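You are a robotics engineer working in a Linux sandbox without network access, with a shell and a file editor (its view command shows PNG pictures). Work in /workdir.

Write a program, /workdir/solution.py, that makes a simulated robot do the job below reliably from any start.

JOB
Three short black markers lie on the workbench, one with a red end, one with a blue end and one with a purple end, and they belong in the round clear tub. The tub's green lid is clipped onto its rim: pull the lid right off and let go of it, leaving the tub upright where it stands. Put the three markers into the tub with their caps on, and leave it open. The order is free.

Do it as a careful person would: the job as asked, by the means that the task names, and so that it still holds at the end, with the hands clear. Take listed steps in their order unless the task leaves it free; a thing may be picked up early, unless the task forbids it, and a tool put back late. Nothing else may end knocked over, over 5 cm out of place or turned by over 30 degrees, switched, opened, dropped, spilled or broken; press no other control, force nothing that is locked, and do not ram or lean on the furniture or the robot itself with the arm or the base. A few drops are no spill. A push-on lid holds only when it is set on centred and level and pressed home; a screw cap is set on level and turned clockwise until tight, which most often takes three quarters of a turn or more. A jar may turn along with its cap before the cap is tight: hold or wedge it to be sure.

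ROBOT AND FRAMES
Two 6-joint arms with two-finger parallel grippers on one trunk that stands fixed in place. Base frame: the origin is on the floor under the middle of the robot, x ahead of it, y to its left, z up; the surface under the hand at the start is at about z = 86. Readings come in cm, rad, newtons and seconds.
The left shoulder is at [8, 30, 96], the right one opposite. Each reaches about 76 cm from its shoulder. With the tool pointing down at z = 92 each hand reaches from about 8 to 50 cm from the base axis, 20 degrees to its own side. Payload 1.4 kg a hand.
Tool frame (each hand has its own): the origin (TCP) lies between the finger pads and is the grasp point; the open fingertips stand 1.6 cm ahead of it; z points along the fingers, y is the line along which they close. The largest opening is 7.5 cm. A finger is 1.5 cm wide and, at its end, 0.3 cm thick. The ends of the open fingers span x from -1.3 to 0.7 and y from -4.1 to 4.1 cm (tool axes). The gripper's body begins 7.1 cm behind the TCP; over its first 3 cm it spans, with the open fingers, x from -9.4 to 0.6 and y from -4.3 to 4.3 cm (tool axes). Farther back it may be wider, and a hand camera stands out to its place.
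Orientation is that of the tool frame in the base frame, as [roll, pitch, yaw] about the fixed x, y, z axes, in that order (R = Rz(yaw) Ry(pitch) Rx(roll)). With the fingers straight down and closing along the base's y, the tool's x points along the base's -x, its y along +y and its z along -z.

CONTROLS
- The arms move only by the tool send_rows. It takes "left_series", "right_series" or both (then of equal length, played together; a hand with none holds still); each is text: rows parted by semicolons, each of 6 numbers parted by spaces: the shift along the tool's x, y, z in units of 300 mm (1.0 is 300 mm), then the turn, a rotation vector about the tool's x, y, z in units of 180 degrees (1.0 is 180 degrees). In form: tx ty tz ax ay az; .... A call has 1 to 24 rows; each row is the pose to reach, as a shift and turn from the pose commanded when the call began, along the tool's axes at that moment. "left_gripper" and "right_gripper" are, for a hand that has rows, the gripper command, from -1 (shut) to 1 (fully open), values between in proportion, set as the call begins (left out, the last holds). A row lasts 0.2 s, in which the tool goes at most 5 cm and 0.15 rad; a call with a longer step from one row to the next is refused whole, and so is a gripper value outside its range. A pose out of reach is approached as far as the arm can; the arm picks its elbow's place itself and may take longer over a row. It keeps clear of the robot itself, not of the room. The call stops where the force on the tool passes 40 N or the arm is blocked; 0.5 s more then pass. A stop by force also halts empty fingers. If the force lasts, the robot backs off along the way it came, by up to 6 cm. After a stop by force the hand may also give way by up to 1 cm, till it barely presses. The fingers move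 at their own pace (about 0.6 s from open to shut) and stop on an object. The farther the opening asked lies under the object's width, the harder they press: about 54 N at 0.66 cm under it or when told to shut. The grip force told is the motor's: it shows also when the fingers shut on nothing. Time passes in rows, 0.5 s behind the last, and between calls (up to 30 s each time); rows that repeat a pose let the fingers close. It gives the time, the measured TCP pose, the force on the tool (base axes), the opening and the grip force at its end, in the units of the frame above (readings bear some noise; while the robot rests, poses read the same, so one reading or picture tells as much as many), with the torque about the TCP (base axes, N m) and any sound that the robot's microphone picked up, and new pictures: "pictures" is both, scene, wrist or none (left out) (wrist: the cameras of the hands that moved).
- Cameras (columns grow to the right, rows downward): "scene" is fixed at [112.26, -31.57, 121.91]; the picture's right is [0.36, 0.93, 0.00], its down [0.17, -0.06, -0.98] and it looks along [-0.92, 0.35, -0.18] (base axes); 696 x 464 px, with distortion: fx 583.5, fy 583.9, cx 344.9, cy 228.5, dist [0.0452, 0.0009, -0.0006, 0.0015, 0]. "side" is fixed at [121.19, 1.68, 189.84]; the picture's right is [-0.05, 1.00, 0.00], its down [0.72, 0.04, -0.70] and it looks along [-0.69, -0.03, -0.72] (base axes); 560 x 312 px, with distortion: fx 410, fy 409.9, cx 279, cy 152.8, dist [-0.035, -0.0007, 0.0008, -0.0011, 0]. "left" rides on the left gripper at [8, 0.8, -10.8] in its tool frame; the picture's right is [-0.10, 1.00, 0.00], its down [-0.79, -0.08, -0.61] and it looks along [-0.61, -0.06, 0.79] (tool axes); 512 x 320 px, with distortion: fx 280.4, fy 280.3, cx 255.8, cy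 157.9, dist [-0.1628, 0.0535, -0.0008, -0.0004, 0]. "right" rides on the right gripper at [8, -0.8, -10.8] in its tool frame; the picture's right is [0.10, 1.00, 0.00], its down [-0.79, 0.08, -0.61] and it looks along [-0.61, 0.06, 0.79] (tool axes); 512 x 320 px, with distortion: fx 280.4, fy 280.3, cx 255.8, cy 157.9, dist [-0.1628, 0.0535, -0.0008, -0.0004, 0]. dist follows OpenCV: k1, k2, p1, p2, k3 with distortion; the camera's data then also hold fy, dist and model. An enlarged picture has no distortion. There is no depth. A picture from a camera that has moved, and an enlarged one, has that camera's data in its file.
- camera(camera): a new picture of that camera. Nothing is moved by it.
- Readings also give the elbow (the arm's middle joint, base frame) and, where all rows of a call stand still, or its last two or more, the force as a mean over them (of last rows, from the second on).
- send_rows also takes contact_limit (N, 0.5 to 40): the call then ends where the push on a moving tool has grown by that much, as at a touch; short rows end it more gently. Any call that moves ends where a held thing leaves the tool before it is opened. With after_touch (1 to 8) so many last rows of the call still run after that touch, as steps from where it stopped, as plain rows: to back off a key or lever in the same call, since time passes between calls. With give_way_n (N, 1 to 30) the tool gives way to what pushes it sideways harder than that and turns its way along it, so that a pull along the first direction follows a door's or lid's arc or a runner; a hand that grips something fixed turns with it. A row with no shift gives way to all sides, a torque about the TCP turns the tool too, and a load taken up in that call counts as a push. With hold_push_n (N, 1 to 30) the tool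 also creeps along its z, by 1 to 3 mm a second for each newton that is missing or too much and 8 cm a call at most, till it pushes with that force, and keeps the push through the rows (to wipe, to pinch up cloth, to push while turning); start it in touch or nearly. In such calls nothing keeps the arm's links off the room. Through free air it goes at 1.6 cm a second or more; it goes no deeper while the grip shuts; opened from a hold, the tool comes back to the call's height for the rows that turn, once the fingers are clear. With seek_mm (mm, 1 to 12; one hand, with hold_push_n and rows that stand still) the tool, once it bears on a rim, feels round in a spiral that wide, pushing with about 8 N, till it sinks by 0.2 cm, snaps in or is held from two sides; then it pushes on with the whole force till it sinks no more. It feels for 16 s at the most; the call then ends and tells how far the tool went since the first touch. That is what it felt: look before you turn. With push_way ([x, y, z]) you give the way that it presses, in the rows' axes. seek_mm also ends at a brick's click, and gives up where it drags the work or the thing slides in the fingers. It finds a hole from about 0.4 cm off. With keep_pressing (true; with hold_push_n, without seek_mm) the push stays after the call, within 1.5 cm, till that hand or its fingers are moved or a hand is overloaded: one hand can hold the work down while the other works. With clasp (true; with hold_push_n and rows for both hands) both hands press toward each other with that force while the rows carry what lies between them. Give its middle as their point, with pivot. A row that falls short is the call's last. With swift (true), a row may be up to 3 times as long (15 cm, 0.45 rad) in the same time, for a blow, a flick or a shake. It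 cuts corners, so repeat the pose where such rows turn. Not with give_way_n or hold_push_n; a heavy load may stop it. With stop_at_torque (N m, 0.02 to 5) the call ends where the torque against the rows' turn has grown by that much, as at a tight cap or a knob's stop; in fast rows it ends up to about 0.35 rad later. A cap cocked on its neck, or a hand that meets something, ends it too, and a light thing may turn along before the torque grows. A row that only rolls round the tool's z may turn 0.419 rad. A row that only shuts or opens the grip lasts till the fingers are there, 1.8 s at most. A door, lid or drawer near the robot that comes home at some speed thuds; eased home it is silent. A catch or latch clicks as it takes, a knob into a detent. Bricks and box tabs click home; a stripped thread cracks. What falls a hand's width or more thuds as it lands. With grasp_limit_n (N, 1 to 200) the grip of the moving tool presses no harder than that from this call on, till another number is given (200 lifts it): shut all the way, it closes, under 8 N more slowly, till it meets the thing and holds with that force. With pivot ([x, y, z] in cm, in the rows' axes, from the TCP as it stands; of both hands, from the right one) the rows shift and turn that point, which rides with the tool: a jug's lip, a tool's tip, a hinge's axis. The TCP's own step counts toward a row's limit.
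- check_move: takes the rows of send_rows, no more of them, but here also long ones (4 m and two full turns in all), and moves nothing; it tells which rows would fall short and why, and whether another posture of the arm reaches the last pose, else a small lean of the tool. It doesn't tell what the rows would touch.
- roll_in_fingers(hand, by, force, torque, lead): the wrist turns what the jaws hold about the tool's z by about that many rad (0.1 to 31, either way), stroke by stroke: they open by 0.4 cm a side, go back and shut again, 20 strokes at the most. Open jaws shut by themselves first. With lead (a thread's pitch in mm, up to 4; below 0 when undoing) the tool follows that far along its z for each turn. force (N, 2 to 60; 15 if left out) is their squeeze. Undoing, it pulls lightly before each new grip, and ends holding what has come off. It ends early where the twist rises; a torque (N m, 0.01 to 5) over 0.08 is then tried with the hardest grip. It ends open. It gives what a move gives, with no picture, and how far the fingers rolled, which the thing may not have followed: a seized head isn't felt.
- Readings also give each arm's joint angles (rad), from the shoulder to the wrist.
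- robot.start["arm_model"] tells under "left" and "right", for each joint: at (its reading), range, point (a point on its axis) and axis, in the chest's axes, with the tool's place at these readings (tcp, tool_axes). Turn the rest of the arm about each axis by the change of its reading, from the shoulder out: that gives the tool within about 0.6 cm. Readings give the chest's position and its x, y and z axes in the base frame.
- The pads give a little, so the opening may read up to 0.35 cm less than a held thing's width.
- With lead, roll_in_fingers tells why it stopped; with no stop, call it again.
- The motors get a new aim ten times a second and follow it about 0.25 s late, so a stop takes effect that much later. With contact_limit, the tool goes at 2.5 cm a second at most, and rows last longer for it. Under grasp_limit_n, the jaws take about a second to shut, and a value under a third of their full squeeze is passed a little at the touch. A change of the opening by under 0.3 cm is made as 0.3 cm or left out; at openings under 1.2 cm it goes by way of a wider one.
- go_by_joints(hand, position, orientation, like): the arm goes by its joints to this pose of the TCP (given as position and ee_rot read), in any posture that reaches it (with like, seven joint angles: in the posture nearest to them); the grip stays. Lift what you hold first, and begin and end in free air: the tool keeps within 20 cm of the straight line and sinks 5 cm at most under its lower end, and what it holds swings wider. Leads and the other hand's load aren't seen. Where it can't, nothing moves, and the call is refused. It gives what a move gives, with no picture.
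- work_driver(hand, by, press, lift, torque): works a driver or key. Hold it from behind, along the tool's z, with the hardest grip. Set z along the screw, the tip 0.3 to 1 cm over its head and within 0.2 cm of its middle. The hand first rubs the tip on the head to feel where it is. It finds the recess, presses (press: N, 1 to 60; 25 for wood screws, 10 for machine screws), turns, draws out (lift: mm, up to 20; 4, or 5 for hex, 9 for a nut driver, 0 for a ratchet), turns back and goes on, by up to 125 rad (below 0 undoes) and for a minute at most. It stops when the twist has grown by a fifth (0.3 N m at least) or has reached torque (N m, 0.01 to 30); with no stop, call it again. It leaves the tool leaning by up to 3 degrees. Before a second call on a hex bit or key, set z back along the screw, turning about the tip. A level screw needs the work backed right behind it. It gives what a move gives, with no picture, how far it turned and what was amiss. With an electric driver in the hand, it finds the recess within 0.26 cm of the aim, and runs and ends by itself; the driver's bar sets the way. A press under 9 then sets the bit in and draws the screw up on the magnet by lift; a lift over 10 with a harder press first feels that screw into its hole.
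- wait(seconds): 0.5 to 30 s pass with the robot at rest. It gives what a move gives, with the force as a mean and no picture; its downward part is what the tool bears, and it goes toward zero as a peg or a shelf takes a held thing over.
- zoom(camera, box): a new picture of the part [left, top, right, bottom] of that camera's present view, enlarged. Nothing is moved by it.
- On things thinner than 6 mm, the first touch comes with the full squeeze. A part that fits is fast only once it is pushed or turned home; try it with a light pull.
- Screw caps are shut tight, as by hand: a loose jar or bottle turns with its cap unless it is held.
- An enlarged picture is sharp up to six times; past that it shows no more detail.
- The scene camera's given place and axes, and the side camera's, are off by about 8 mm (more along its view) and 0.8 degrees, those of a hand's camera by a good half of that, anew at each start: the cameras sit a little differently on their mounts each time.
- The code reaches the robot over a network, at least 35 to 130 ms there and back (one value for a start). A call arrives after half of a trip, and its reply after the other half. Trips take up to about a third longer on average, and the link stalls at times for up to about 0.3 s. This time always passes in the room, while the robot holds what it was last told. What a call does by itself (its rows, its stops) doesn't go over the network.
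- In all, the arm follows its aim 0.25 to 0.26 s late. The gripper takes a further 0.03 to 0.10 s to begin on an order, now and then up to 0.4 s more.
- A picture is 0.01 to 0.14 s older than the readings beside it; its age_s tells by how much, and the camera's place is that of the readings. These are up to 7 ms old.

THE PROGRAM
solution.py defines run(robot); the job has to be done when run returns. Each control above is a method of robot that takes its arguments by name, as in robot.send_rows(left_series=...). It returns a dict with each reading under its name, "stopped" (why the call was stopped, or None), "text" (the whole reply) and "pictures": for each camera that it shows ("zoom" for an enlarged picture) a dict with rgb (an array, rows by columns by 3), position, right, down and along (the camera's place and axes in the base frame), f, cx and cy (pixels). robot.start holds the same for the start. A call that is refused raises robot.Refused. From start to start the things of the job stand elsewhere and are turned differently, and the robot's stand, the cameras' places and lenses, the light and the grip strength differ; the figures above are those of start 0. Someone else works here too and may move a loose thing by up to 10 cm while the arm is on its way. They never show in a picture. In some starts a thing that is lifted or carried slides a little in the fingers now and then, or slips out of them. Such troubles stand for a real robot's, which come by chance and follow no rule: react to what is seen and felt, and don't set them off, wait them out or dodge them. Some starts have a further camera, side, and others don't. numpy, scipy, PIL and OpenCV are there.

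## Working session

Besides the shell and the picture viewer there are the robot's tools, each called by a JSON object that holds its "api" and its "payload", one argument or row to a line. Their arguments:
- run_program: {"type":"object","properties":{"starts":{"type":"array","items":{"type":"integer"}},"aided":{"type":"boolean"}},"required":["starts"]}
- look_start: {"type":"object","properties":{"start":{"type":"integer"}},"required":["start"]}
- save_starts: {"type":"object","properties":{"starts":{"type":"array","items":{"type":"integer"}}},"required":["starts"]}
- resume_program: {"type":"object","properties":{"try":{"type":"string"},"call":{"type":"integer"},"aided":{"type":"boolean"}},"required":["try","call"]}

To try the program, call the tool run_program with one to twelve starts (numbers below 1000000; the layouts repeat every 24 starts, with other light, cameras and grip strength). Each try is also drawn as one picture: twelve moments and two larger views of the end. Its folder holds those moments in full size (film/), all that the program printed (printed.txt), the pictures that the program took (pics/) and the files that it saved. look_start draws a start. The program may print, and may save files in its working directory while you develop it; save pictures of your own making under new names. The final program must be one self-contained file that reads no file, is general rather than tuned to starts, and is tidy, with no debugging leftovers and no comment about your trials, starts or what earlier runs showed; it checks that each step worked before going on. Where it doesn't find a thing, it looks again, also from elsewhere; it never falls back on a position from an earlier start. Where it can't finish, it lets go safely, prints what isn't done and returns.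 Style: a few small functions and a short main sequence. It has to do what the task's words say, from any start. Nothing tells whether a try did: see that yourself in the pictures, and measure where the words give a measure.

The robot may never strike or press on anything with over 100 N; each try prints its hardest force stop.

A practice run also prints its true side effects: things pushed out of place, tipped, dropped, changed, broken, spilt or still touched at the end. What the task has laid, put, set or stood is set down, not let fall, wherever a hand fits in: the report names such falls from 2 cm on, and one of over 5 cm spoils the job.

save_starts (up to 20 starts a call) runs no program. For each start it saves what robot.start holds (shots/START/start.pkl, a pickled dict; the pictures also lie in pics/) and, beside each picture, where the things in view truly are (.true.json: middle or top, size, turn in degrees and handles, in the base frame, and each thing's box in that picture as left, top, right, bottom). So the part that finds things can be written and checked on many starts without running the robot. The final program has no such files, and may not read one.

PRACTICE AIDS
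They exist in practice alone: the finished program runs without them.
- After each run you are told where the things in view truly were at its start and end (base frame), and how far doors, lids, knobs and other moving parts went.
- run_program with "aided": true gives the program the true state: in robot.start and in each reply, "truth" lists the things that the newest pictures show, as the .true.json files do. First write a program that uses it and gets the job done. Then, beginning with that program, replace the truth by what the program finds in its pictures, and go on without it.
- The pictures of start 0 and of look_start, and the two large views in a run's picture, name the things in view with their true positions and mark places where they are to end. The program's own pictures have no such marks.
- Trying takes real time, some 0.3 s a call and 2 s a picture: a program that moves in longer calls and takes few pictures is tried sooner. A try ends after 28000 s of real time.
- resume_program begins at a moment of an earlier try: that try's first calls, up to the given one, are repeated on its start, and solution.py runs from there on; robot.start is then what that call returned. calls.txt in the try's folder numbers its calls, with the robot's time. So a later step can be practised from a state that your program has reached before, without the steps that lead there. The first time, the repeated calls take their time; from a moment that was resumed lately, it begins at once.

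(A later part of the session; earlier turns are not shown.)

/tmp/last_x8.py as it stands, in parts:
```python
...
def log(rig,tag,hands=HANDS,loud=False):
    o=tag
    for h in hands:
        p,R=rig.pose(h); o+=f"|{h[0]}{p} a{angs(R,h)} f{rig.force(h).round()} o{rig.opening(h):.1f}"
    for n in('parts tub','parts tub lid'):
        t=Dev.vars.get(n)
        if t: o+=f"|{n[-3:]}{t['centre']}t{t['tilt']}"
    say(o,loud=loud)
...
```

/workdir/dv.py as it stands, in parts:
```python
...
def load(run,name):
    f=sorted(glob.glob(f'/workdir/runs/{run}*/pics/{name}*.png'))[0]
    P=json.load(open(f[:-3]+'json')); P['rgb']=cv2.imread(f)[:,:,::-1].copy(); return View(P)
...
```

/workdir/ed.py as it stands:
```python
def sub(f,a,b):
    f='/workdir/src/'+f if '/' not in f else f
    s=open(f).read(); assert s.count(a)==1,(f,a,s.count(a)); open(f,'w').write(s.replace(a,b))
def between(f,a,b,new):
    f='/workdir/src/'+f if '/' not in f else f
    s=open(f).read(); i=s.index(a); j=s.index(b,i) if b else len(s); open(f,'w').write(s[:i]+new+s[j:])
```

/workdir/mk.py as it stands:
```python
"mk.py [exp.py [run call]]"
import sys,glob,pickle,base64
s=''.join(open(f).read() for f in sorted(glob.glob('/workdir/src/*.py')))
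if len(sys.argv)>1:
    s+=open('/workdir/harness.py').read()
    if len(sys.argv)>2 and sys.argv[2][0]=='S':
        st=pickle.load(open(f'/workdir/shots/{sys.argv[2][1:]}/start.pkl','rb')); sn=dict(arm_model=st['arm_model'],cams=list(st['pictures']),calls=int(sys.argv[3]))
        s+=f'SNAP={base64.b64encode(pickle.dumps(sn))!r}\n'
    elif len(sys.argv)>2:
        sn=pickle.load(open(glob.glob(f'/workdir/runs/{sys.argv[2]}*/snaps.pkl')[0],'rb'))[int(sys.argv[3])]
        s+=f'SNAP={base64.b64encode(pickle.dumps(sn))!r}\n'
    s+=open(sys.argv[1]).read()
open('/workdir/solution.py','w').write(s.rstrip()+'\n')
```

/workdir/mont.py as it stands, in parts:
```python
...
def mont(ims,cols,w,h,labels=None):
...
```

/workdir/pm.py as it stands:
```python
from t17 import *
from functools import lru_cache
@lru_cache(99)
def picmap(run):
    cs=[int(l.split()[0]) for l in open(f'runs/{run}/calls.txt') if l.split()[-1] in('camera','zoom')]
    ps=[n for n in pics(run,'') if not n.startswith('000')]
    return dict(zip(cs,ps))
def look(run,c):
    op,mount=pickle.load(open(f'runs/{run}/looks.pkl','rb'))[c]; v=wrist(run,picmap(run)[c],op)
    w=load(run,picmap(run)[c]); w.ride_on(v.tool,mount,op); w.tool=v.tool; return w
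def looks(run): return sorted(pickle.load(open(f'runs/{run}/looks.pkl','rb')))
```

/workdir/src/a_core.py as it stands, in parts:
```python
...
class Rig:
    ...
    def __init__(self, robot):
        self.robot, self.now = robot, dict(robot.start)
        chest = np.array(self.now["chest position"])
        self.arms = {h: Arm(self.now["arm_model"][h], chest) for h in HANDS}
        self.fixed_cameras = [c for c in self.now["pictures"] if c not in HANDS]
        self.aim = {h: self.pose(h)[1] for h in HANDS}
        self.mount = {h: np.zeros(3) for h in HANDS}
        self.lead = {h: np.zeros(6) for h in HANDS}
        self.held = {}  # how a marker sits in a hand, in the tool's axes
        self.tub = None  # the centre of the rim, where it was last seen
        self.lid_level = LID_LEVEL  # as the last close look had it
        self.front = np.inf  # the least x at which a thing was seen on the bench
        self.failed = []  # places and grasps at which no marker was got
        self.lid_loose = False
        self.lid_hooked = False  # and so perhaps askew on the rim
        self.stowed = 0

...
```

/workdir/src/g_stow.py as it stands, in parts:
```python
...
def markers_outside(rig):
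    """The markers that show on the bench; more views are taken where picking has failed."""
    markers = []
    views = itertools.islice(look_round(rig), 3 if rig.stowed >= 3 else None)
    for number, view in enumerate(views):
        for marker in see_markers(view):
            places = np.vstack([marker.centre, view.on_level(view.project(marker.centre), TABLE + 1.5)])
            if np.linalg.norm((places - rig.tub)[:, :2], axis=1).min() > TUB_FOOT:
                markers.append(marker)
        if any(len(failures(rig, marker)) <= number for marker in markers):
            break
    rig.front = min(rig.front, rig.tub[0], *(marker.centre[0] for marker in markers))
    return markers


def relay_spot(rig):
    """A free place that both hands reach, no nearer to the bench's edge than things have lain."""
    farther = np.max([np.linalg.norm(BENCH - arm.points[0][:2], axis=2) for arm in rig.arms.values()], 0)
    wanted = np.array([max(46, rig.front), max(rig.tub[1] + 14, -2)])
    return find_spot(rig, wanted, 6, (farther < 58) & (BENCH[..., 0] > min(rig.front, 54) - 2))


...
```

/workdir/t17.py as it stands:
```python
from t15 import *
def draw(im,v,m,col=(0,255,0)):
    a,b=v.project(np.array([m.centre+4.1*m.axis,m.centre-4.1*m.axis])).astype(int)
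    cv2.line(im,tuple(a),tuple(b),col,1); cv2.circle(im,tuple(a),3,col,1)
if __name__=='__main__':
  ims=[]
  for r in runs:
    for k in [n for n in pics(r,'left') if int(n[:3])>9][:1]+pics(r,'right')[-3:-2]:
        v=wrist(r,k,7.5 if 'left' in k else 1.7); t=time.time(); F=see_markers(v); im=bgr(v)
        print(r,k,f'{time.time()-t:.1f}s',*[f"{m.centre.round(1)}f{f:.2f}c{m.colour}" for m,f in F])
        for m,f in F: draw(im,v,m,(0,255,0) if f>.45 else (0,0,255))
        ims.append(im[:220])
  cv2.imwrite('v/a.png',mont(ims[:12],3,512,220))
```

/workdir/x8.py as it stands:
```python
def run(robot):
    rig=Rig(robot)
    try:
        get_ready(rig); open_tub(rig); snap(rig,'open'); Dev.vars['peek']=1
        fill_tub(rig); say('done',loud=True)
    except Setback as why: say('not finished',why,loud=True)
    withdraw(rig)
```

{"api": "run_program", "payload": {
  "starts": [13116,14125,15134,16143,17152,18161,19170,20179,21188,22197,23206,24215]
}}

```text
start 13116: the program ran to its end; ended at 333 s after 181 calls; force stops 0; side effects: none; picture: runs/045_start13116/film.png
truly, at the start (base frame, cm): parts tub middle [46.9, -22.7, 91.5], turned -31.0 degrees; mini marker middle [47.3, -5.0, 86.9], turned -90.0 degrees; mini marker middle [53.3, 1.0, 86.9], turned -90.0 degrees; mini marker middle [47.3, 8.0, 86.9], turned -90.0 degrees; parts tub lid middle [46.9, -22.7, 96.7], turned -31.0 degrees; marker cap middle [44.3, 8.0, 86.9], turned -90.0 degrees; marker cap middle [44.3, -5.0, 86.9], turned -90.0 degrees; marker cap middle [50.3, 1.0, 86.9], turned -90.0 degrees; bent steel tab middle [72.2, 32.0, 88.7], turned to 40.0 degrees (shut -20.0, open 70.0); printed roller middle [72.8, 36.4, 89.5], turned -90.0 degrees; model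 gear middle [72.5, 19.2, 86.3], turned -84.0 degrees; model kit runner middle [71.0, 16.0, 86.3], turned -84.0 degrees; model wheel middle [69.7, 13.3, 86.3], turned -84.0 degrees; printed peg middle [67.0, -29.5, 87.5], turned -90.0 degrees; slotted bracket middle [73.2, 44.5, 88.2], slid to 0.0 (shut -0.5, open 0.5); big socket screw middle [72.8, 47.0, 88.8], turned to 0.0 degrees (shut 0.0, open 200.0)
truly, at the end (base frame, cm): parts tub middle [46.9, -22.1, 91.5], turned -35.0 degrees; mini marker middle [47.6, -23.0, 87.3], turned -76.0 degrees; mini marker middle [46.1, -20.6, 88.9], turned 121.0 degrees; mini marker middle [47.0, -20.9, 87.2], turned -77.0 degrees; marker cap middle [43.9, -22.5, 89.3], turned 121.0 degrees; marker cap middle [44.8, -23.8, 87.3], turned -76.0 degrees; marker cap middle [44.1, -21.6, 87.2], turned -77.0 degrees; parts tub lid middle [47.7, -40.9, 86.5], turned -62.0 degrees; thick printed peg middle [65.5, -34.5, 87.5], turned -90.0 degrees; printed peg middle [67.0, -29.5, 87.5], turned -90.0 degrees; printed hook middle [68.1, -41.6, 86.4], turned -140.0 degrees; index card middle [68.0, -16.5, 86.1], turned -94.0 degrees; bent steel tab middle [72.2, 32.0, 88.7], turned to 40.0 degrees (shut -20.0, open 70.0); printed roller middle [72.8, 36.4, 89.5], turned -90.0 degrees
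truly, parts that move: bent steel tab turns from -20 (shut) to 70 (open) degrees: 40 at the start, 40 to 40 on the way, 40 at the end; slotted bracket slides from -5 (shut) to 5 (open) mm: 0 at the start, 0 to 0 on the way, 0 at the end; big socket screw turns from 0 (shut) to 200 (open) degrees: 0 at the start, 0 to 0 on the way, 0 at the end; bench scale tare button slides from 0 (shut) to 2 (open) mm: -0 at the start, -0 to -0 on the way, -0 at the end
done

start 14125: the program ran to its end; ended at 325 s after 178 calls; force stops 0; side effects: none; picture: runs/045_start14125/film.png
truly, at the start (base frame, cm): parts tub middle [47.4, -21.8, 91.5], turned 62.0 degrees; mini marker middle [52.3, -5.0, 86.9], turned -90.0 degrees; mini marker middle [58.3, 1.0, 86.9], turned -90.0 degrees; mini marker middle [52.3, 8.0, 86.9], turned -90.0 degrees; parts tub lid middle [47.4, -21.8, 96.7], turned 62.0 degrees; marker cap middle [49.3, 8.0, 86.9], turned -90.0 degrees; marker cap middle [49.3, -5.0, 86.9], turned -90.0 degrees; marker cap middle [55.3, 1.0, 86.9], turned -90.0 degrees; printed roller middle [77.8, 36.4, 89.5], turned -90.0 degrees; model gear middle [77.5, 19.2, 86.3], turned -84.0 degrees; model kit runner middle [76.0, 16.0, 86.3], turned -84.0 degrees; model wheel middle [74.7, 13.3, 86.3], turned -84.0 degrees; thick printed peg middle [70.5, -34.5, 87.5], turned -90.0 degrees; slotted bracket middle [78.2, 44.5, 88.2], slid to 0.0 (shut -0.5, open 0.5); printed peg middle [72.0, -29.5, 87.5], turned -90.0 degrees; printed hook middle [73.1, -41.6, 86.4], turned -140.0 degrees
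truly, at the end (base frame, cm): parts tub middle [48.2, -21.2, 91.5], turned 67.0 degrees; mini marker middle [48.6, -20.1, 87.3], turned -88.0 degrees; mini marker middle [48.2, -22.3, 88.9], turned -124.0 degrees; mini marker middle [48.4, -22.2, 87.2], turned 87.0 degrees; marker cap middle [45.7, -20.6, 88.9], turned -124.0 degrees; marker cap middle [45.4, -22.0, 87.2], turned 87.0 degrees; marker cap middle [45.6, -20.2, 87.3], turned -88.0 degrees; parts tub lid middle [51.5, -40.6, 86.5], turned 42.0 degrees; thick printed peg middle [70.5, -34.5, 87.5], turned -90.0 degrees; printed peg middle [72.0, -29.5, 87.5], turned -90.0 degrees
truly, parts that move: slotted bracket slides from -5 (shut) to 5 (open) mm: 0 at the start, 0 to 0 on the way, 0 at the end; bent steel tab turns from -20 (shut) to 70 (open) degrees: 40 at the start, 40 to 40 on the way, 40 at the end
done

start 15134: the program ran to its end; ended at 431 s after 233 calls; force stops 0; side effects: none; picture: runs/045_start15134/film.png
truly, at the start (base frame, cm): parts tub middle [52.6, -14.7, 91.5], turned 86.0 degrees; mini marker middle [47.3, 5.0, 86.9], turned -90.0 degrees; mini marker middle [53.3, 11.0, 86.9], turned -90.0 degrees; mini marker middle [47.3, 18.0, 86.9], turned -90.0 degrees; marker cap middle [44.3, 18.0, 86.9], turned -90.0 degrees; parts tub lid middle [52.6, -14.7, 96.7], turned 86.0 degrees; marker cap middle [50.3, 11.0, 86.9], turned -90.0 degrees; marker cap middle [44.3, 5.0, 86.9], turned -90.0 degrees; printed peg middle [67.0, -19.5, 87.5], turned -90.0 degrees; model wheel middle [69.7, 23.3, 86.3], turned -84.0 degrees; model kit runner middle [71.0, 26.0, 86.3], turned -84.0 degrees; model gear middle [72.5, 29.2, 86.3], turned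 -84.0 degrees; index card middle [68.5, 8.5, 86.1], turned -87.0 degrees; index card middle [68.0, -6.5, 86.1], turned -94.0 degrees; printed roller middle [72.8, 46.4, 89.5], turned -90.0 degrees; bench scale middle [76.5, -50.0, 86.9], turned -90.0 degrees
truly, at the end (base frame, cm): parts tub middle [52.6, -14.6, 91.5], turned 87.0 degrees; mini marker middle [52.5, -13.1, 87.3], turned 104.0 degrees; mini marker middle [52.5, -14.6, 88.2], turned 123.0 degrees; mini marker middle [53.6, -15.6, 87.4], turned 123.0 degrees; parts tub lid middle [50.0, -32.7, 86.5], turned 62.0 degrees; marker cap middle [49.9, -15.9, 87.6], turned 123.0 degrees; marker cap middle [51.1, -17.2, 87.3], turned 123.0 degrees; marker cap middle [49.7, -13.9, 87.3], turned 104.0 degrees; thick printed peg middle [65.5, -24.5, 87.5], turned -90.0 degrees; printed hook middle [68.1, -31.6, 86.4], turned -140.0 degrees; printed peg middle [67.0, -19.5, 87.5], turned -90.0 degrees; model wheel middle [69.7, 23.3, 86.3], turned -84.0 degrees; model kit runner middle [71.0, 26.0, 86.3], turned -84.0 degrees; model gear middle [72.5, 29.2, 86.3], turned -84.0 degrees; bent steel tab middle [72.2, 42.0, 88.7], turned to 40.0 degrees (shut -20.0, open 70.0)
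truly, parts that move: bent steel tab turns from -20 (shut) to 70 (open) degrees: 40 at the start, 40 to 40 on the way, 40 at the end; bench scale tare button slides from 0 (shut) to 2 (open) mm: -0 at the start, -0 to -0 on the way, -0 at the end
done

start 16143: the program ran to its end; ended at 531 s after 269 calls; force stops 0; side effects: none; picture: runs/045_start16143/film.png
truly, at the start (base frame, cm): parts tub middle [52.7, -11.8, 91.5], turned -88.0 degrees; mini marker middle [57.3, 0.0, 86.9], turned -90.0 degrees; mini marker middle [63.3, 6.0, 86.9], turned -90.0 degrees; mini marker middle [57.3, 13.0, 86.9], turned -90.0 degrees; marker cap middle [54.3, 13.0, 86.9], turned -90.0 degrees; parts tub lid middle [52.7, -11.8, 96.7], turned -88.0 degrees; marker cap middle [60.3, 6.0, 86.9], turned -90.0 degrees; marker cap middle [54.3, 0.0, 86.9], turned -90.0 degrees; thick printed peg middle [75.5, -29.5, 87.5], turned -90.0 degrees; printed peg middle [77.0, -24.5, 87.5], turned -90.0 degrees; printed hook middle [78.1, -36.6, 86.4], turned -140.0 degrees; model wheel middle [79.7, 18.3, 86.3], turned -84.0 degrees; model kit runner middle [81.0, 21.0, 86.3], turned -84.0 degrees; model gear middle [82.5, 24.2, 86.3], turned -84.0 degrees; index card middle [78.0, -11.5, 86.1], turned -94.0 degrees; printed roller middle [82.8, 41.4, 89.5], turned -90.0 degrees
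truly, at the end (base frame, cm): parts tub middle [52.9, -10.6, 91.5], turned -84.0 degrees; mini marker middle [53.7, -11.8, 87.2], turned 109.0 degrees; mini marker middle [53.4, -11.3, 88.8], turned -69.0 degrees; mini marker middle [53.0, -9.3, 87.3], turned -79.0 degrees; parts tub lid middle [55.8, -30.6, 86.5], turned -112.0 degrees; marker cap middle [50.7, -12.7, 89.1], turned -69.0 degrees; marker cap middle [50.9, -12.8, 87.2], turned 109.0 degrees; marker cap middle [50.1, -9.8, 87.3], turned -79.0 degrees
truly, parts that move: bent steel tab turns from -20 (shut) to 70 (open) degrees: 40 at the start, 40 to 40 on the way, 40 at the end
done

start 17152: the program ran to its end; ended at 318 s after 170 calls; force stops 0; side effects: none; picture: runs/045_start17152/film.png
truly, at the start (base frame, cm): parts tub middle [54.4, -15.3, 91.5], turned -6.0 degrees; mini marker middle [52.3, -5.0, 86.9], turned -90.0 degrees; mini marker middle [58.3, 1.0, 86.9], turned -90.0 degrees; mini marker middle [52.3, 8.0, 86.9], turned -90.0 degrees; parts tub lid middle [54.4, -15.3, 96.7], turned -6.0 degrees; marker cap middle [49.3, 8.0, 86.9], turned -90.0 degrees; marker cap middle [49.3, -5.0, 86.9], turned -90.0 degrees; thick printed peg middle [70.5, -34.5, 87.5], turned -90.0 degrees; marker cap middle [55.3, 1.0, 86.9], turned -90.0 degrees; index card middle [73.0, -16.5, 86.1], turned -94.0 degrees; printed roller middle [77.8, 36.4, 89.5], turned -90.0 degrees; model gear middle [77.5, 19.2, 86.3], turned -84.0 degrees; model kit runner middle [76.0, 16.0, 86.3], turned -84.0 degrees; model wheel middle [74.7, 13.3, 86.3], turned -84.0 degrees; slotted bracket middle [78.2, 44.5, 88.2], slid to 0.0 (shut -0.5, open 0.5); big socket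 screw middle [77.8, 47.0, 88.8], turned to 0.0 degrees (shut 0.0, open 200.0)
truly, at the end (base frame, cm): parts tub middle [55.0, -14.0, 91.5], turned -2.0 degrees; mini marker middle [55.3, -13.6, 88.5], turned -67.0 degrees; mini marker middle [55.9, -14.5, 87.3], turned -70.0 degrees; mini marker middle [54.8, -12.5, 87.3], turned 113.0 degrees; parts tub lid middle [51.0, -33.8, 86.5], turned -19.0 degrees; marker cap middle [52.5, -14.7, 88.6], turned -67.0 degrees; marker cap middle [53.1, -15.5, 87.3], turned -70.0 degrees; marker cap middle [52.1, -13.7, 87.3], turned 113.0 degrees; thick printed peg middle [70.5, -34.5, 87.5], turned -90.0 degrees; printed peg middle [72.0, -29.5, 87.5], turned -90.0 degrees
truly, parts that move: slotted bracket slides from -5 (shut) to 5 (open) mm: 0 at the start, 0 to 0 on the way, 0 at the end; big socket screw turns from 0 (shut) to 200 (open) degrees: 0 at the start, 0 to 0 on the way, 0 at the end; bent steel tab turns from -20 (shut) to 70 (open) degrees: 40 at the start, 40 to 40 on the way, 40 at the end
done

start 18161: the program ran to its end; ended at 329 s after 178 calls; force stops 0; side effects: none; picture: runs/045_start18161/film.png
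truly, at the start (base frame, cm): parts tub middle [54.0, -22.3, 91.5], turned 69.0 degrees; mini marker middle [47.3, 0.0, 86.9], turned -90.0 degrees; mini marker middle [53.3, 6.0, 86.9], turned -90.0 degrees; mini marker middle [47.3, 13.0, 86.9], turned -90.0 degrees; marker cap middle [44.3, 13.0, 86.9], turned -90.0 degrees; marker cap middle [50.3, 6.0, 86.9], turned -90.0 degrees; parts tub lid middle [54.0, -22.3, 96.7], turned 69.0 degrees; marker cap middle [44.3, 0.0, 86.9], turned -90.0 degrees; model kit runner middle [71.0, 21.0, 86.3], turned -84.0 degrees; model gear middle [72.5, 24.2, 86.3], turned -84.0 degrees; model wheel middle [69.7, 18.3, 86.3], turned -84.0 degrees; bent steel tab middle [72.2, 37.0, 88.7], turned to 40.0 degrees (shut -20.0, open 70.0); printed roller middle [72.8, 41.4, 89.5], turned -90.0 degrees; thick printed peg middle [65.5, -29.5, 87.5], turned -90.0 degrees; printed peg middle [67.0, -24.5, 87.5], turned -90.0 degrees; printed hook middle [68.1, -36.6, 86.4], turned -140.0 degrees
truly, at the end (base frame, cm): parts tub middle [53.1, -21.5, 91.5], turned 67.0 degrees; mini marker middle [53.4, -20.2, 87.2], turned -88.0 degrees; mini marker middle [54.3, -22.6, 88.1], turned -1.0 degrees; mini marker middle [52.9, -21.5, 88.5], turned -23.0 degrees; marker cap middle [50.6, -23.1, 87.6], turned -23.0 degrees; parts tub lid middle [50.4, -40.1, 86.5], turned 40.0 degrees; marker cap middle [51.9, -24.3, 87.5], turned -1.0 degrees; marker cap middle [50.4, -20.3, 87.2], turned -88.0 degrees; thick printed peg middle [65.5, -29.5, 87.5], turned -90.0 degrees; printed peg middle [67.0, -24.5, 87.5], turned -90.0 degrees; printed hook middle [68.1, -36.6, 86.4], turned -140.0 degrees; bent steel tab middle [72.2,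 37.0, 88.7], turned to 40.0 degrees (shut -20.0, open 70.0); model kit runner middle [71.0, 21.0, 86.3], turned -84.0 degrees
truly, parts that move: bent steel tab turns from -20 (shut) to 70 (open) degrees: 40 at the start, 40 to 40 on the way, 40 at the end; slotted bracket slides from -5 (shut) to 5 (open) mm: 0 at the start, 0 to 0 on the way, 0 at the end; bench scale tare button slides from 0 (shut) to 2 (open) mm: -0 at the start, -0 to -0 on the way, -0 at the end
done

start 19170: the program ran to its end; ended at 526 s after 266 calls; force stops 0; side effects: none; picture: runs/045_start19170/film.png
truly, at the start (base frame, cm): parts tub middle [49.1, -14.3, 91.5], turned -125.0 degrees; mini marker middle [52.3, 0.0, 86.9], turned -90.0 degrees; mini marker middle [58.3, 6.0, 86.9], turned -90.0 degrees; mini marker middle [52.3, 13.0, 86.9], turned -90.0 degrees; marker cap middle [49.3, 13.0, 86.9], turned -90.0 degrees; parts tub lid middle [49.1, -14.3, 96.7], turned -125.0 degrees; marker cap middle [55.3, 6.0, 86.9], turned -90.0 degrees; marker cap middle [49.3, 0.0, 86.9], turned -90.0 degrees; thick printed peg middle [70.5, -29.5, 87.5], turned -90.0 degrees; printed peg middle [72.0, -24.5, 87.5], turned -90.0 degrees; printed hook middle [73.1, -36.6, 86.4], turned -140.0 degrees; model kit runner middle [76.0, 21.0, 86.3], turned -84.0 degrees; model wheel middle [74.7, 18.3, 86.3], turned -84.0 degrees; model gear middle [77.5, 24.2, 86.3], turned -84.0 degrees; index card middle [73.0, -11.5, 86.1], turned -94.0 degrees; printed roller middle [77.8, 41.4, 89.5], turned -90.0 degrees
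truly, at the end (base frame, cm): parts tub middle [50.0, -13.0, 91.5], turned -130.0 degrees; mini marker middle [50.2, -11.6, 87.3], turned -82.0 degrees; mini marker middle [50.9, -13.0, 88.1], turned -83.0 degrees; mini marker middle [50.5, -14.4, 87.2], turned 92.0 degrees; parts tub lid middle [50.0, -32.4, 86.5], turned -163.0 degrees; marker cap middle [47.5, -14.5, 87.2], turned 92.0 degrees; marker cap middle [47.9, -13.2, 88.4], turned -83.0 degrees; marker cap middle [47.2, -12.0, 87.3], turned -82.0 degrees; thick printed peg middle [70.5, -29.5, 87.5], turned -90.0 degrees; printed peg middle [72.0, -24.5, 87.5], turned -90.0 degrees
truly, parts that move: bent steel tab turns from -20 (shut) to 70 (open) degrees: 40 at the start, 40 to 40 on the way, 40 at the end
setback: the marker is not where it was
setback: out of the right hand's reach
setback: the marker is not where it was
done

start 20179: the program ran to its end; ended at 380 s after 208 calls; force stops 0; side effects: none; picture: runs/045_start20179/film.png
truly, at the start (base frame, cm): parts tub middle [39.9, -8.5, 91.5], turned 112.0 degrees; mini marker middle [42.3, 5.0, 86.9], turned -90.0 degrees; mini marker middle [48.3, 11.0, 86.9], turned -90.0 degrees; mini marker middle [42.3, 18.0, 86.9], turned -90.0 degrees; marker cap middle [39.3, 18.0, 86.9], turned -90.0 degrees; marker cap middle [45.3, 11.0, 86.9], turned -90.0 degrees; thick printed peg middle [60.5, -24.5, 87.5], turned -90.0 degrees; parts tub lid middle [39.9, -8.5, 96.7], turned 112.0 degrees; printed hook middle [63.1, -31.6, 86.4], turned -140.0 degrees; printed peg middle [62.0, -19.5, 87.5], turned -90.0 degrees; marker cap middle [39.3, 5.0, 86.9], turned -90.0 degrees; model wheel middle [64.7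, 23.3, 86.3], turned -84.0 degrees; model kit runner middle [66.0, 26.0, 86.3], turned -84.0 degrees; model gear middle [67.5, 29.2, 86.3], turned -84.0 degrees; printed test cube middle [71.0, -33.5, 87.0], turned -75.0 degrees; printed hook middle [70.1, -22.9, 86.4], turned -65.0 degrees
truly, at the end (base frame, cm): parts tub middle [40.5, -7.3, 91.5], turned 110.0 degrees; mini marker middle [41.5, -8.4, 87.2], turned -61.0 degrees; mini marker middle [40.0, -6.0, 87.2], turned 125.0 degrees; mini marker middle [40.8, -7.1, 88.1], turned -60.0 degrees; parts tub lid middle [39.7, -25.7, 86.5], turned 92.0 degrees; marker cap middle [38.9, -9.9, 87.2], turned -61.0 degrees; marker cap middle [38.3, -8.7, 88.3], turned -60.0 degrees; marker cap middle [37.5, -7.7, 87.2], turned 125.0 degrees; thick printed peg middle [60.5, -24.5, 87.5], turned -90.0 degrees; printed hook middle [63.1, -31.6, 86.4], turned -140.0 degrees; printed peg middle [62.0, -19.5, 87.5], turned -90.0 degrees; model wheel middle [64.7, 23.3, 86.3], turned -84.0 degrees; model kit runner middle [66.0, 26.0, 86.3], turned -84.0 degrees; model gear middle [67.5, 29.2, 86.3], turned -84.0 degrees; split pin middle [66.0, 46.4, 89.6], turned -90.0 degrees; bent steel tab middle [67.2, 42.0, 88.7], turned to 40.0 degrees (shut -20.0, open 70.0)
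truly, parts that move: bench scale tare button slides from 0 (shut) to 2 (open) mm: -0 at the start, -0 to -0 on the way, -0 at the end; bent steel tab turns from -20 (shut) to 70 (open) degrees: 40 at the start, 40 to 40 on the way, 40 at the end
done

start 21188: the program ran to its end; ended at 351 s after 174 calls; force stops 0; side effects: none; picture: runs/045_start21188/film.png
truly, at the start (base frame, cm): parts tub middle [61.4, -14.6, 91.5], turned -20.0 degrees; mini marker middle [52.3, -5.0, 86.9], turned -90.0 degrees; mini marker middle [58.3, 1.0, 86.9], turned -90.0 degrees; mini marker middle [52.3, 8.0, 86.9], turned -90.0 degrees; marker cap middle [49.3, 8.0, 86.9], turned -90.0 degrees; marker cap middle [49.3, -5.0, 86.9], turned -90.0 degrees; parts tub lid middle [61.4, -14.6, 96.7], turned -20.0 degrees; thick printed peg middle [70.5, -34.5, 87.5], turned -90.0 degrees; printed peg middle [72.0, -29.5, 87.5], turned -90.0 degrees; marker cap middle [55.3, 1.0, 86.9], turned -90.0 degrees; printed hook middle [73.1, -41.6, 86.4], turned -140.0 degrees; index card middle [73.0, -16.5, 86.1], turned -94.0 degrees; model gear middle [77.5, 19.2, 86.3], turned -84.0 degrees; model kit runner middle [76.0, 16.0, 86.3], turned -84.0 degrees; model wheel middle [74.7, 13.3, 86.3], turned -84.0 degrees; printed hook middle [80.1, -32.9, 86.4], turned -65.0 degrees
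truly, at the end (base frame, cm): parts tub middle [61.1, -14.2, 91.5], turned -17.0 degrees; mini marker middle [61.4, -12.8, 87.2], turned -87.0 degrees; mini marker middle [61.0, -14.2, 88.2], turned -84.0 degrees; mini marker middle [61.8, -15.5, 87.2], turned -77.0 degrees; parts tub lid middle [58.1, -33.9, 86.5], turned -33.0 degrees; marker cap middle [58.0, -14.6, 87.8], turned -84.0 degrees; marker cap middle [58.9, -16.1, 87.2], turned -77.0 degrees; marker cap middle [58.4, -13.0, 87.2], turned -87.0 degrees; thick printed peg middle [70.5, -34.5, 87.5], turned -90.0 degrees; printed peg middle [72.0, -29.5, 87.5], turned -90.0 degrees
truly, parts that move: bench scale tare button slides from 0 (shut) to 2 (open) mm: -0 at the start, -0 to -0 on the way, -0 at the end; bent steel tab turns from -20 (shut) to 70 (open) degrees: 40 at the start, 40 to 40 on the way, 40 at the end
done

start 22197: the program ran to its end; ended at 436 s after 230 calls; force stops 0; side effects: none; picture: runs/045_start22197/film.png
truly, at the start (base frame, cm): parts tub middle [53.1, -16.6, 91.5], turned 106.0 degrees; mini marker middle [47.3, 10.0, 86.9], turned -90.0 degrees; mini marker middle [53.3, 16.0, 86.9], turned -90.0 degrees; mini marker middle [47.3, 23.0, 86.9], turned -90.0 degrees; marker cap middle [44.3, 23.0, 86.9], turned -90.0 degrees; marker cap middle [50.3, 16.0, 86.9], turned -90.0 degrees; marker cap middle [44.3, 10.0, 86.9], turned -90.0 degrees; parts tub lid middle [53.1, -16.6, 96.7], turned 106.0 degrees; thick printed peg middle [65.5, -19.5, 87.5], turned -90.0 degrees; printed hook middle [68.1, -26.6, 86.4], turned -140.0 degrees; model wheel middle [69.7, 28.3, 86.3], turned -84.0 degrees; model kit runner middle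 [71.0, 31.0, 86.3], turned -84.0 degrees; printed peg middle [67.0, -14.5, 87.5], turned -90.0 degrees; model gear middle [72.5, 34.2, 86.3], turned -84.0 degrees; index card middle [68.5, 13.5, 86.1], turned -87.0 degrees; printed test cube middle [76.0, -28.5, 87.0], turned -75.0 degrees
truly, at the end (base frame, cm): parts tub middle [53.1, -15.9, 91.5], turned 100.0 degrees; mini marker middle [53.0, -14.4, 87.2], turned -70.0 degrees; mini marker middle [53.4, -15.7, 88.2], turned -67.0 degrees; mini marker middle [54.1, -17.0, 87.3], turned 114.0 degrees; parts tub lid middle [50.0, -35.1, 86.5], turned 76.0 degrees; marker cap middle [50.6, -16.8, 88.1], turned -67.0 degrees; marker cap middle [51.3, -18.2, 87.3], turned 114.0 degrees; marker cap middle [50.2, -15.4, 87.2], turned -70.0 degrees; thick printed peg middle [65.5, -19.5, 87.5], turned -90.0 degrees; printed hook middle [68.1, -26.6, 86.4], turned -140.0 degrees; model wheel middle [69.7, 28.3, 86.3], turned -84.0 degrees; printed peg middle [67.0, -14.5, 87.5], turned -90.0 degrees; model kit runner middle [71.0, 31.0, 86.3], turned -84.0 degrees; bench scale tare button middle [67.9, -50.5, 87.9], slid to -0.0 (shut 0.0, open 0.2); model gear middle [72.5, 34.2, 86.3], turned -84.0 degrees
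truly, parts that move: bent steel tab turns from -20 (shut) to 70 (open) degrees: 40 at the start, 40 to 40 on the way, 40 at the end; bench scale tare button slides from 0 (shut) to 2 (open) mm: -0 at the start, -0 to -0 on the way, -0 at the end
done

start 23206: the program ran to its end; ended at 324 s after 179 calls; force stops 0; side effects: none; picture: runs/045_start23206/film.png
truly, at the start (base frame, cm): parts tub middle [54.6, -26.7, 91.5], turned -48.0 degrees; mini marker middle [47.3, 0.0, 86.9], turned -90.0 degrees; mini marker middle [53.3, 6.0, 86.9], turned -90.0 degrees; mini marker middle [47.3, 13.0, 86.9], turned -90.0 degrees; marker cap middle [44.3, 13.0, 86.9], turned -90.0 degrees; parts tub lid middle [54.6, -26.7, 96.7], turned -48.0 degrees; marker cap middle [50.3, 6.0, 86.9], turned -90.0 degrees; marker cap middle [44.3, 0.0, 86.9], turned -90.0 degrees; model kit runner middle [71.0, 21.0, 86.3], turned -84.0 degrees; model gear middle [72.5, 24.2, 86.3], turned -84.0 degrees; model wheel middle [69.7, 18.3, 86.3], turned -84.0 degrees; thick printed peg middle [65.5, -29.5, 87.5], turned -90.0 degrees; printed roller middle [72.8, 41.4, 89.5], turned -90.0 degrees; printed peg middle [67.0, -24.5, 87.5], turned -90.0 degrees; printed hook middle [68.1, -36.6, 86.4], turned -140.0 degrees; slotted bracket middle [73.2, 49.5, 88.2], slid to 0.0 (shut -0.5, open 0.5)
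truly, at the end (base frame, cm): parts tub middle [55.8, -25.8, 91.5], turned -40.0 degrees; mini marker middle [56.2, -27.1, 87.2], turned -89.0 degrees; mini marker middle [56.1, -24.5, 87.2], turned 91.0 degrees; mini marker middle [56.0, -25.8, 88.3], turned -89.0 degrees; marker cap middle [53.0, -25.8, 88.4], turned -89.0 degrees; marker cap middle [53.2, -27.1, 87.2], turned -89.0 degrees; marker cap middle [53.1, -24.5, 87.2], turned 86.0 degrees; parts tub lid middle [52.4, -44.7, 86.5], turned -62.0 degrees; thick printed peg middle [65.5, -29.5, 87.5], turned -90.0 degrees; printed peg middle [67.0, -24.5, 87.5], turned -90.0 degrees; printed hook middle [68.1, -36.6, 86.4], turned -140.0 degrees; bent steel tab middle [72.2, 37.0, 88.7], turned to 40.0 degrees (shut -20.0, open 70.0); model kit runner middle [71.0, 21.0, 86.3], turned -84.0 degrees; model gear middle [72.5, 24.2, 86.3], turned -84.0 degrees; printed roller middle [72.8, 41.4, 89.5], turned -90.0 degrees; model wheel middle [69.7, 18.3, 86.3], turned -84.0 degrees
truly, parts that move: slotted bracket slides from -5 (shut) to 5 (open) mm: 0 at the start, 0 to 0 on the way, 0 at the end; bent steel tab turns from -20 (shut) to 70 (open) degrees: 40 at the start, 40 to 40 on the way, 40 at the end; bench scale tare button slides from 0 (shut) to 2 (open) mm: -0 at the start, -0 to -0 on the way, -0 at the end
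done

start 24215: the program ran to its end; ended at 310 s after 166 calls; force stops 0; side effects: none; picture: runs/045_start24215/film.png
truly, at the start (base frame, cm): parts tub middle [48.4, -21.9, 91.5], turned -22.0 degrees; mini marker middle [42.3, 0.0, 86.9], turned -90.0 degrees; mini marker middle [48.3, 6.0, 86.9], turned -90.0 degrees; mini marker middle [42.3, 13.0, 86.9], turned -90.0 degrees; marker cap middle [39.3, 13.0, 86.9], turned -90.0 degrees; parts tub lid middle [48.4, -21.9, 96.7], turned -22.0 degrees; marker cap middle [45.3, 6.0, 86.9], turned -90.0 degrees; model gear middle [67.5, 24.2, 86.3], turned -84.0 degrees; model kit runner middle [66.0, 21.0, 86.3], turned -84.0 degrees; model wheel middle [64.7, 18.3, 86.3], turned -84.0 degrees; thick printed peg middle [60.5, -29.5, 87.5], turned -90.0 degrees; marker cap middle [39.3, 0.0, 86.9], turned -90.0 degrees; printed peg middle [62.0, -24.5, 87.5], turned -90.0 degrees; printed hook middle [63.1, -36.6, 86.4], turned -140.0 degrees; slotted bracket middle [68.2, 49.5, 88.2], slid to 0.0 (shut -0.5, open 0.5); index card middle [63.5, 3.5, 86.1], turned -87.0 degrees
truly, at the end (base frame, cm): parts tub middle [49.4, -20.8, 91.5], turned -22.0 degrees; mini marker middle [49.9, -19.4, 87.2], turned -93.0 degrees; mini marker middle [50.1, -22.0, 87.3], turned -79.0 degrees; mini marker middle [49.3, -20.8, 88.2], turned -82.0 degrees; parts tub lid middle [45.6, -40.1, 86.5], turned -49.0 degrees; marker cap middle [46.4, -20.9, 87.8], turned -82.0 degrees; marker cap middle [47.1, -22.6, 87.3], turned -79.0 degrees; marker cap middle [46.9, -19.3, 87.2], turned -93.0 degrees; thick printed peg middle [60.5, -29.5, 87.5], turned -90.0 degrees; printed peg middle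 [62.0, -24.5, 87.5], turned -90.0 degrees; printed hook middle [63.1, -36.6, 86.4], turned -140.0 degrees; split pin middle [66.0, 41.4, 89.6], turned -90.0 degrees; bent steel tab middle [67.2, 37.0, 88.7], turned to 40.0 degrees (shut -20.0, open 70.0); model kit runner middle [66.0, 21.0, 86.3], turned -84.0 degrees; model gear middle [67.5, 24.2, 86.3], turned -84.0 degrees; printed roller middle [67.8, 41.4, 89.5], turned -90.0 degrees
truly, parts that move: slotted bracket slides from -5 (shut) to 5 (open) mm: 0 at the start, 0 to 0 on the way, 0 at the end; bent steel tab turns from -20 (shut) to 70 (open) degrees: 40 at the start, 40 to 40 on the way, 40 at the end; bench scale tare button slides from 0 (shut) to 2 (open) mm: -0 at the start, -0 to -0 on the way, -0 at the end
done
```

```bash
cd /workdir; cat runs/045_start19170/printed.txt; python - <<'EOF'
import sys; sys.argv=['x']
from pm import *
r='045_start19170'; pmap=picmap(r)
cs=[c for c in pmap if c>135]
ims=[];lab=[]
for c in cs[:24]:
    v=load(r,pmap[c]); ims.append(bgr(v)[:240]); lab.append(f'{c} {pmap[c][4:5]} {v.eye.round().astype(int)}')
cv2.imwrite('v/a.png',mont(ims,4,384,180,lab))
EOF
```

```text
setback: the marker is not where it was
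setback: out of the right hand's reach
setback: the marker is not where it was
done
```

View /workdir/v/a.png

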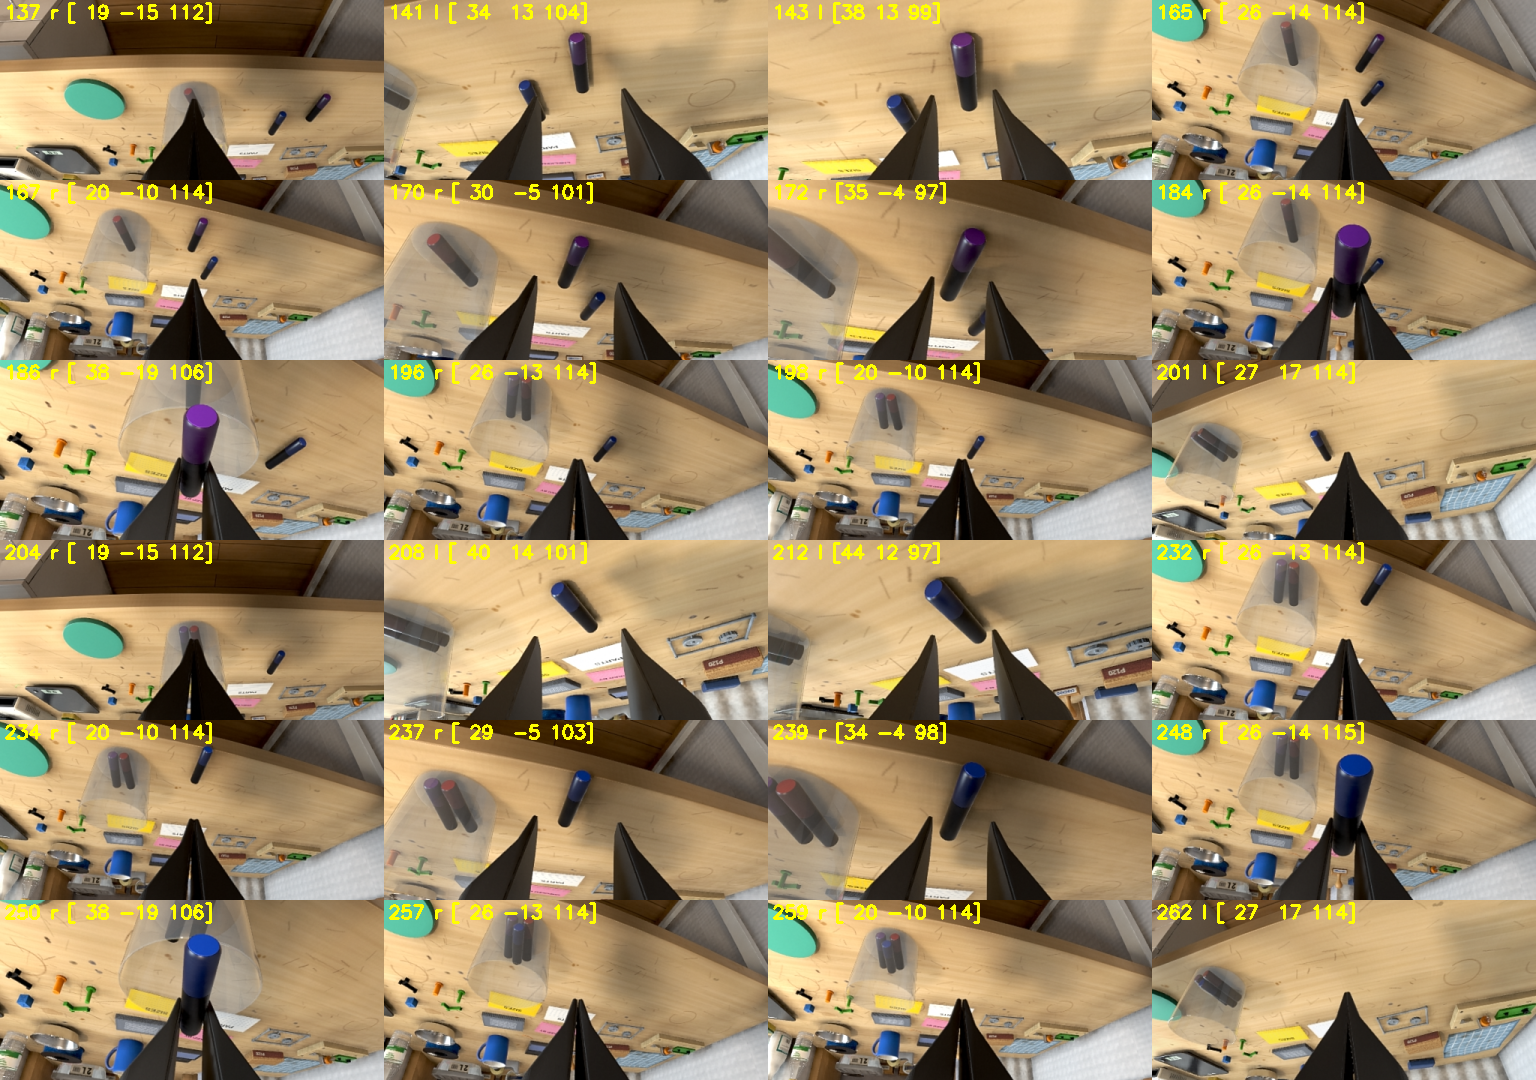

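```bash
cd /workdir && python - <<'EOF'
import sys,re,glob; sys.argv=['x']
from pm import *
r='045_start19170'; pmap=picmap(r)
cs=[c for c in pmap if 68<c<=135]
ims=[];lab=[]
for c in cs[:20]:
    v=load(r,pmap[c]); ims.append(bgr(v)[:240]); lab.append(f'{c} {pmap[c][4:5]} {v.eye.round().astype(int)}')
cv2.imwrite('v/a.png',mont(ims,4,384,180,lab))
M0=[47,42,42,52,47,52,42,47,47,47,42,52,47,52,47,57,52,47,52,42,52,47,47,42]
for d in sorted(glob.glob('runs/038_*')+glob.glob('runs/04[0-3]_*')):
    s=int(d.split('start')[1]); t=open(d+'/log.txt').read(); o=''
    for m in re.finditer(r'free_spot \[([\d.]+) (-?[\d.]+) (?:(?!free_spot).)*?pregrip 3.8 [^\n]*?mk \[([\d.]+) (-?[\d.]+)',t,re.S):
        o+=f' spot {m[1]},{m[2]} true {m[3]},{m[4]} margin {float(m[3])-M0[s%24]+10.5:.1f} |'
    if o: print(d[5:],'L',s%24,o)
EOF
```

```text
038_start101 L 5  spot 50,7.5 true 49.8,7.1 margin 8.3 | spot 48.8,3.2 true 48.2,2.8 margin 6.7 |
038_start3 L 3  spot 50.5,5.2 true 50.7,5.6 margin 9.2 | spot 51,5.2 true 51.3,5.4 margin 9.8 |
040_start235 L 19  spot 46,6.8 true 46,6.7 margin 14.5 |
040_start279 L 15  spot 51.5,3.5 true 51.9,3.4 margin 5.4 | spot 50.2,5.5 true 50.3,5.4 margin 3.8 | spot 50.2,4.2 true 50.8,4.1 margin 4.3 |
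041_start27 L 3  spot 51.2,4.2 true 51.9,4.4 margin 10.4 | spot 51,5 true 51.5,5.2 margin 10.0 |
042_start29 L 5  spot 49.8,7.5 true 49.7,7 margin 8.2 | spot 49.2,3.5 true 49,2.8 margin 7.5 |
042_start35 L 11  spot 50.8,2.5 true 51,2.6 margin 9.5 | spot 50.5,2.8 true 50.7,2.8 margin 9.2 |
042_start45 L 21  spot 45.5,0.2 true 45.7,0.8 margin 9.2 | spot 45,-0.8 true 45.2,-0.1 margin 8.7 |
043_start39 L 15  spot 52,4.2 true 52.4,4.1 margin 5.9 | spot 50.8,5.5 true 51.2,5.4 margin 4.7 | spot 51.2,2.8 true 51.7,2.7 margin 5.2 |
```

View /workdir/v/a.png

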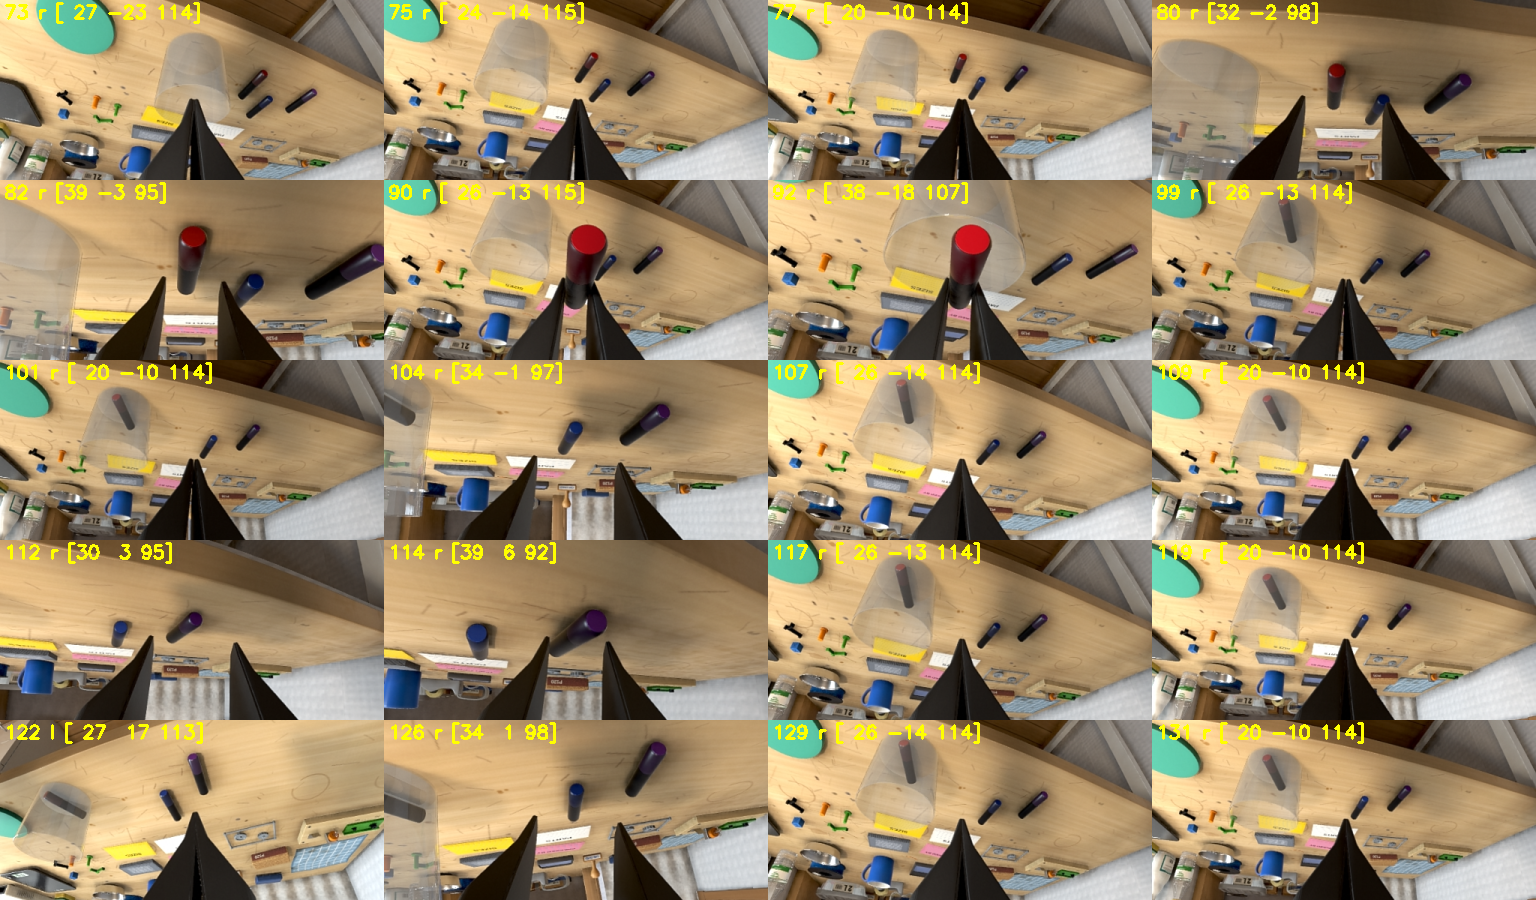

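```bash
cd /workdir && python - <<'EOF'
from ed import sub
sub('g_stow.py','min(rig.front, rig.tub[0], *(','min(rig.front, rig.tub[0] + 3, *(')
sub('g_stow.py','min(rig.front, 54) - 2))','min(rig.front, 54) - 1))')
sub('a_core.py','self.front = np.inf  # the least x at which a thing was seen on the bench','self.front = np.inf  # the least x that is known to be well in from the bench\'s edge')
sub('g_stow.py','''"""A free place that both hands reach, no nearer to the bench's edge than things have lain."""''','''"""A free place that both hands reach, well in from the bench's edge."""''')
EOF
python mk.py x8.py
```

```text
(no output)
```

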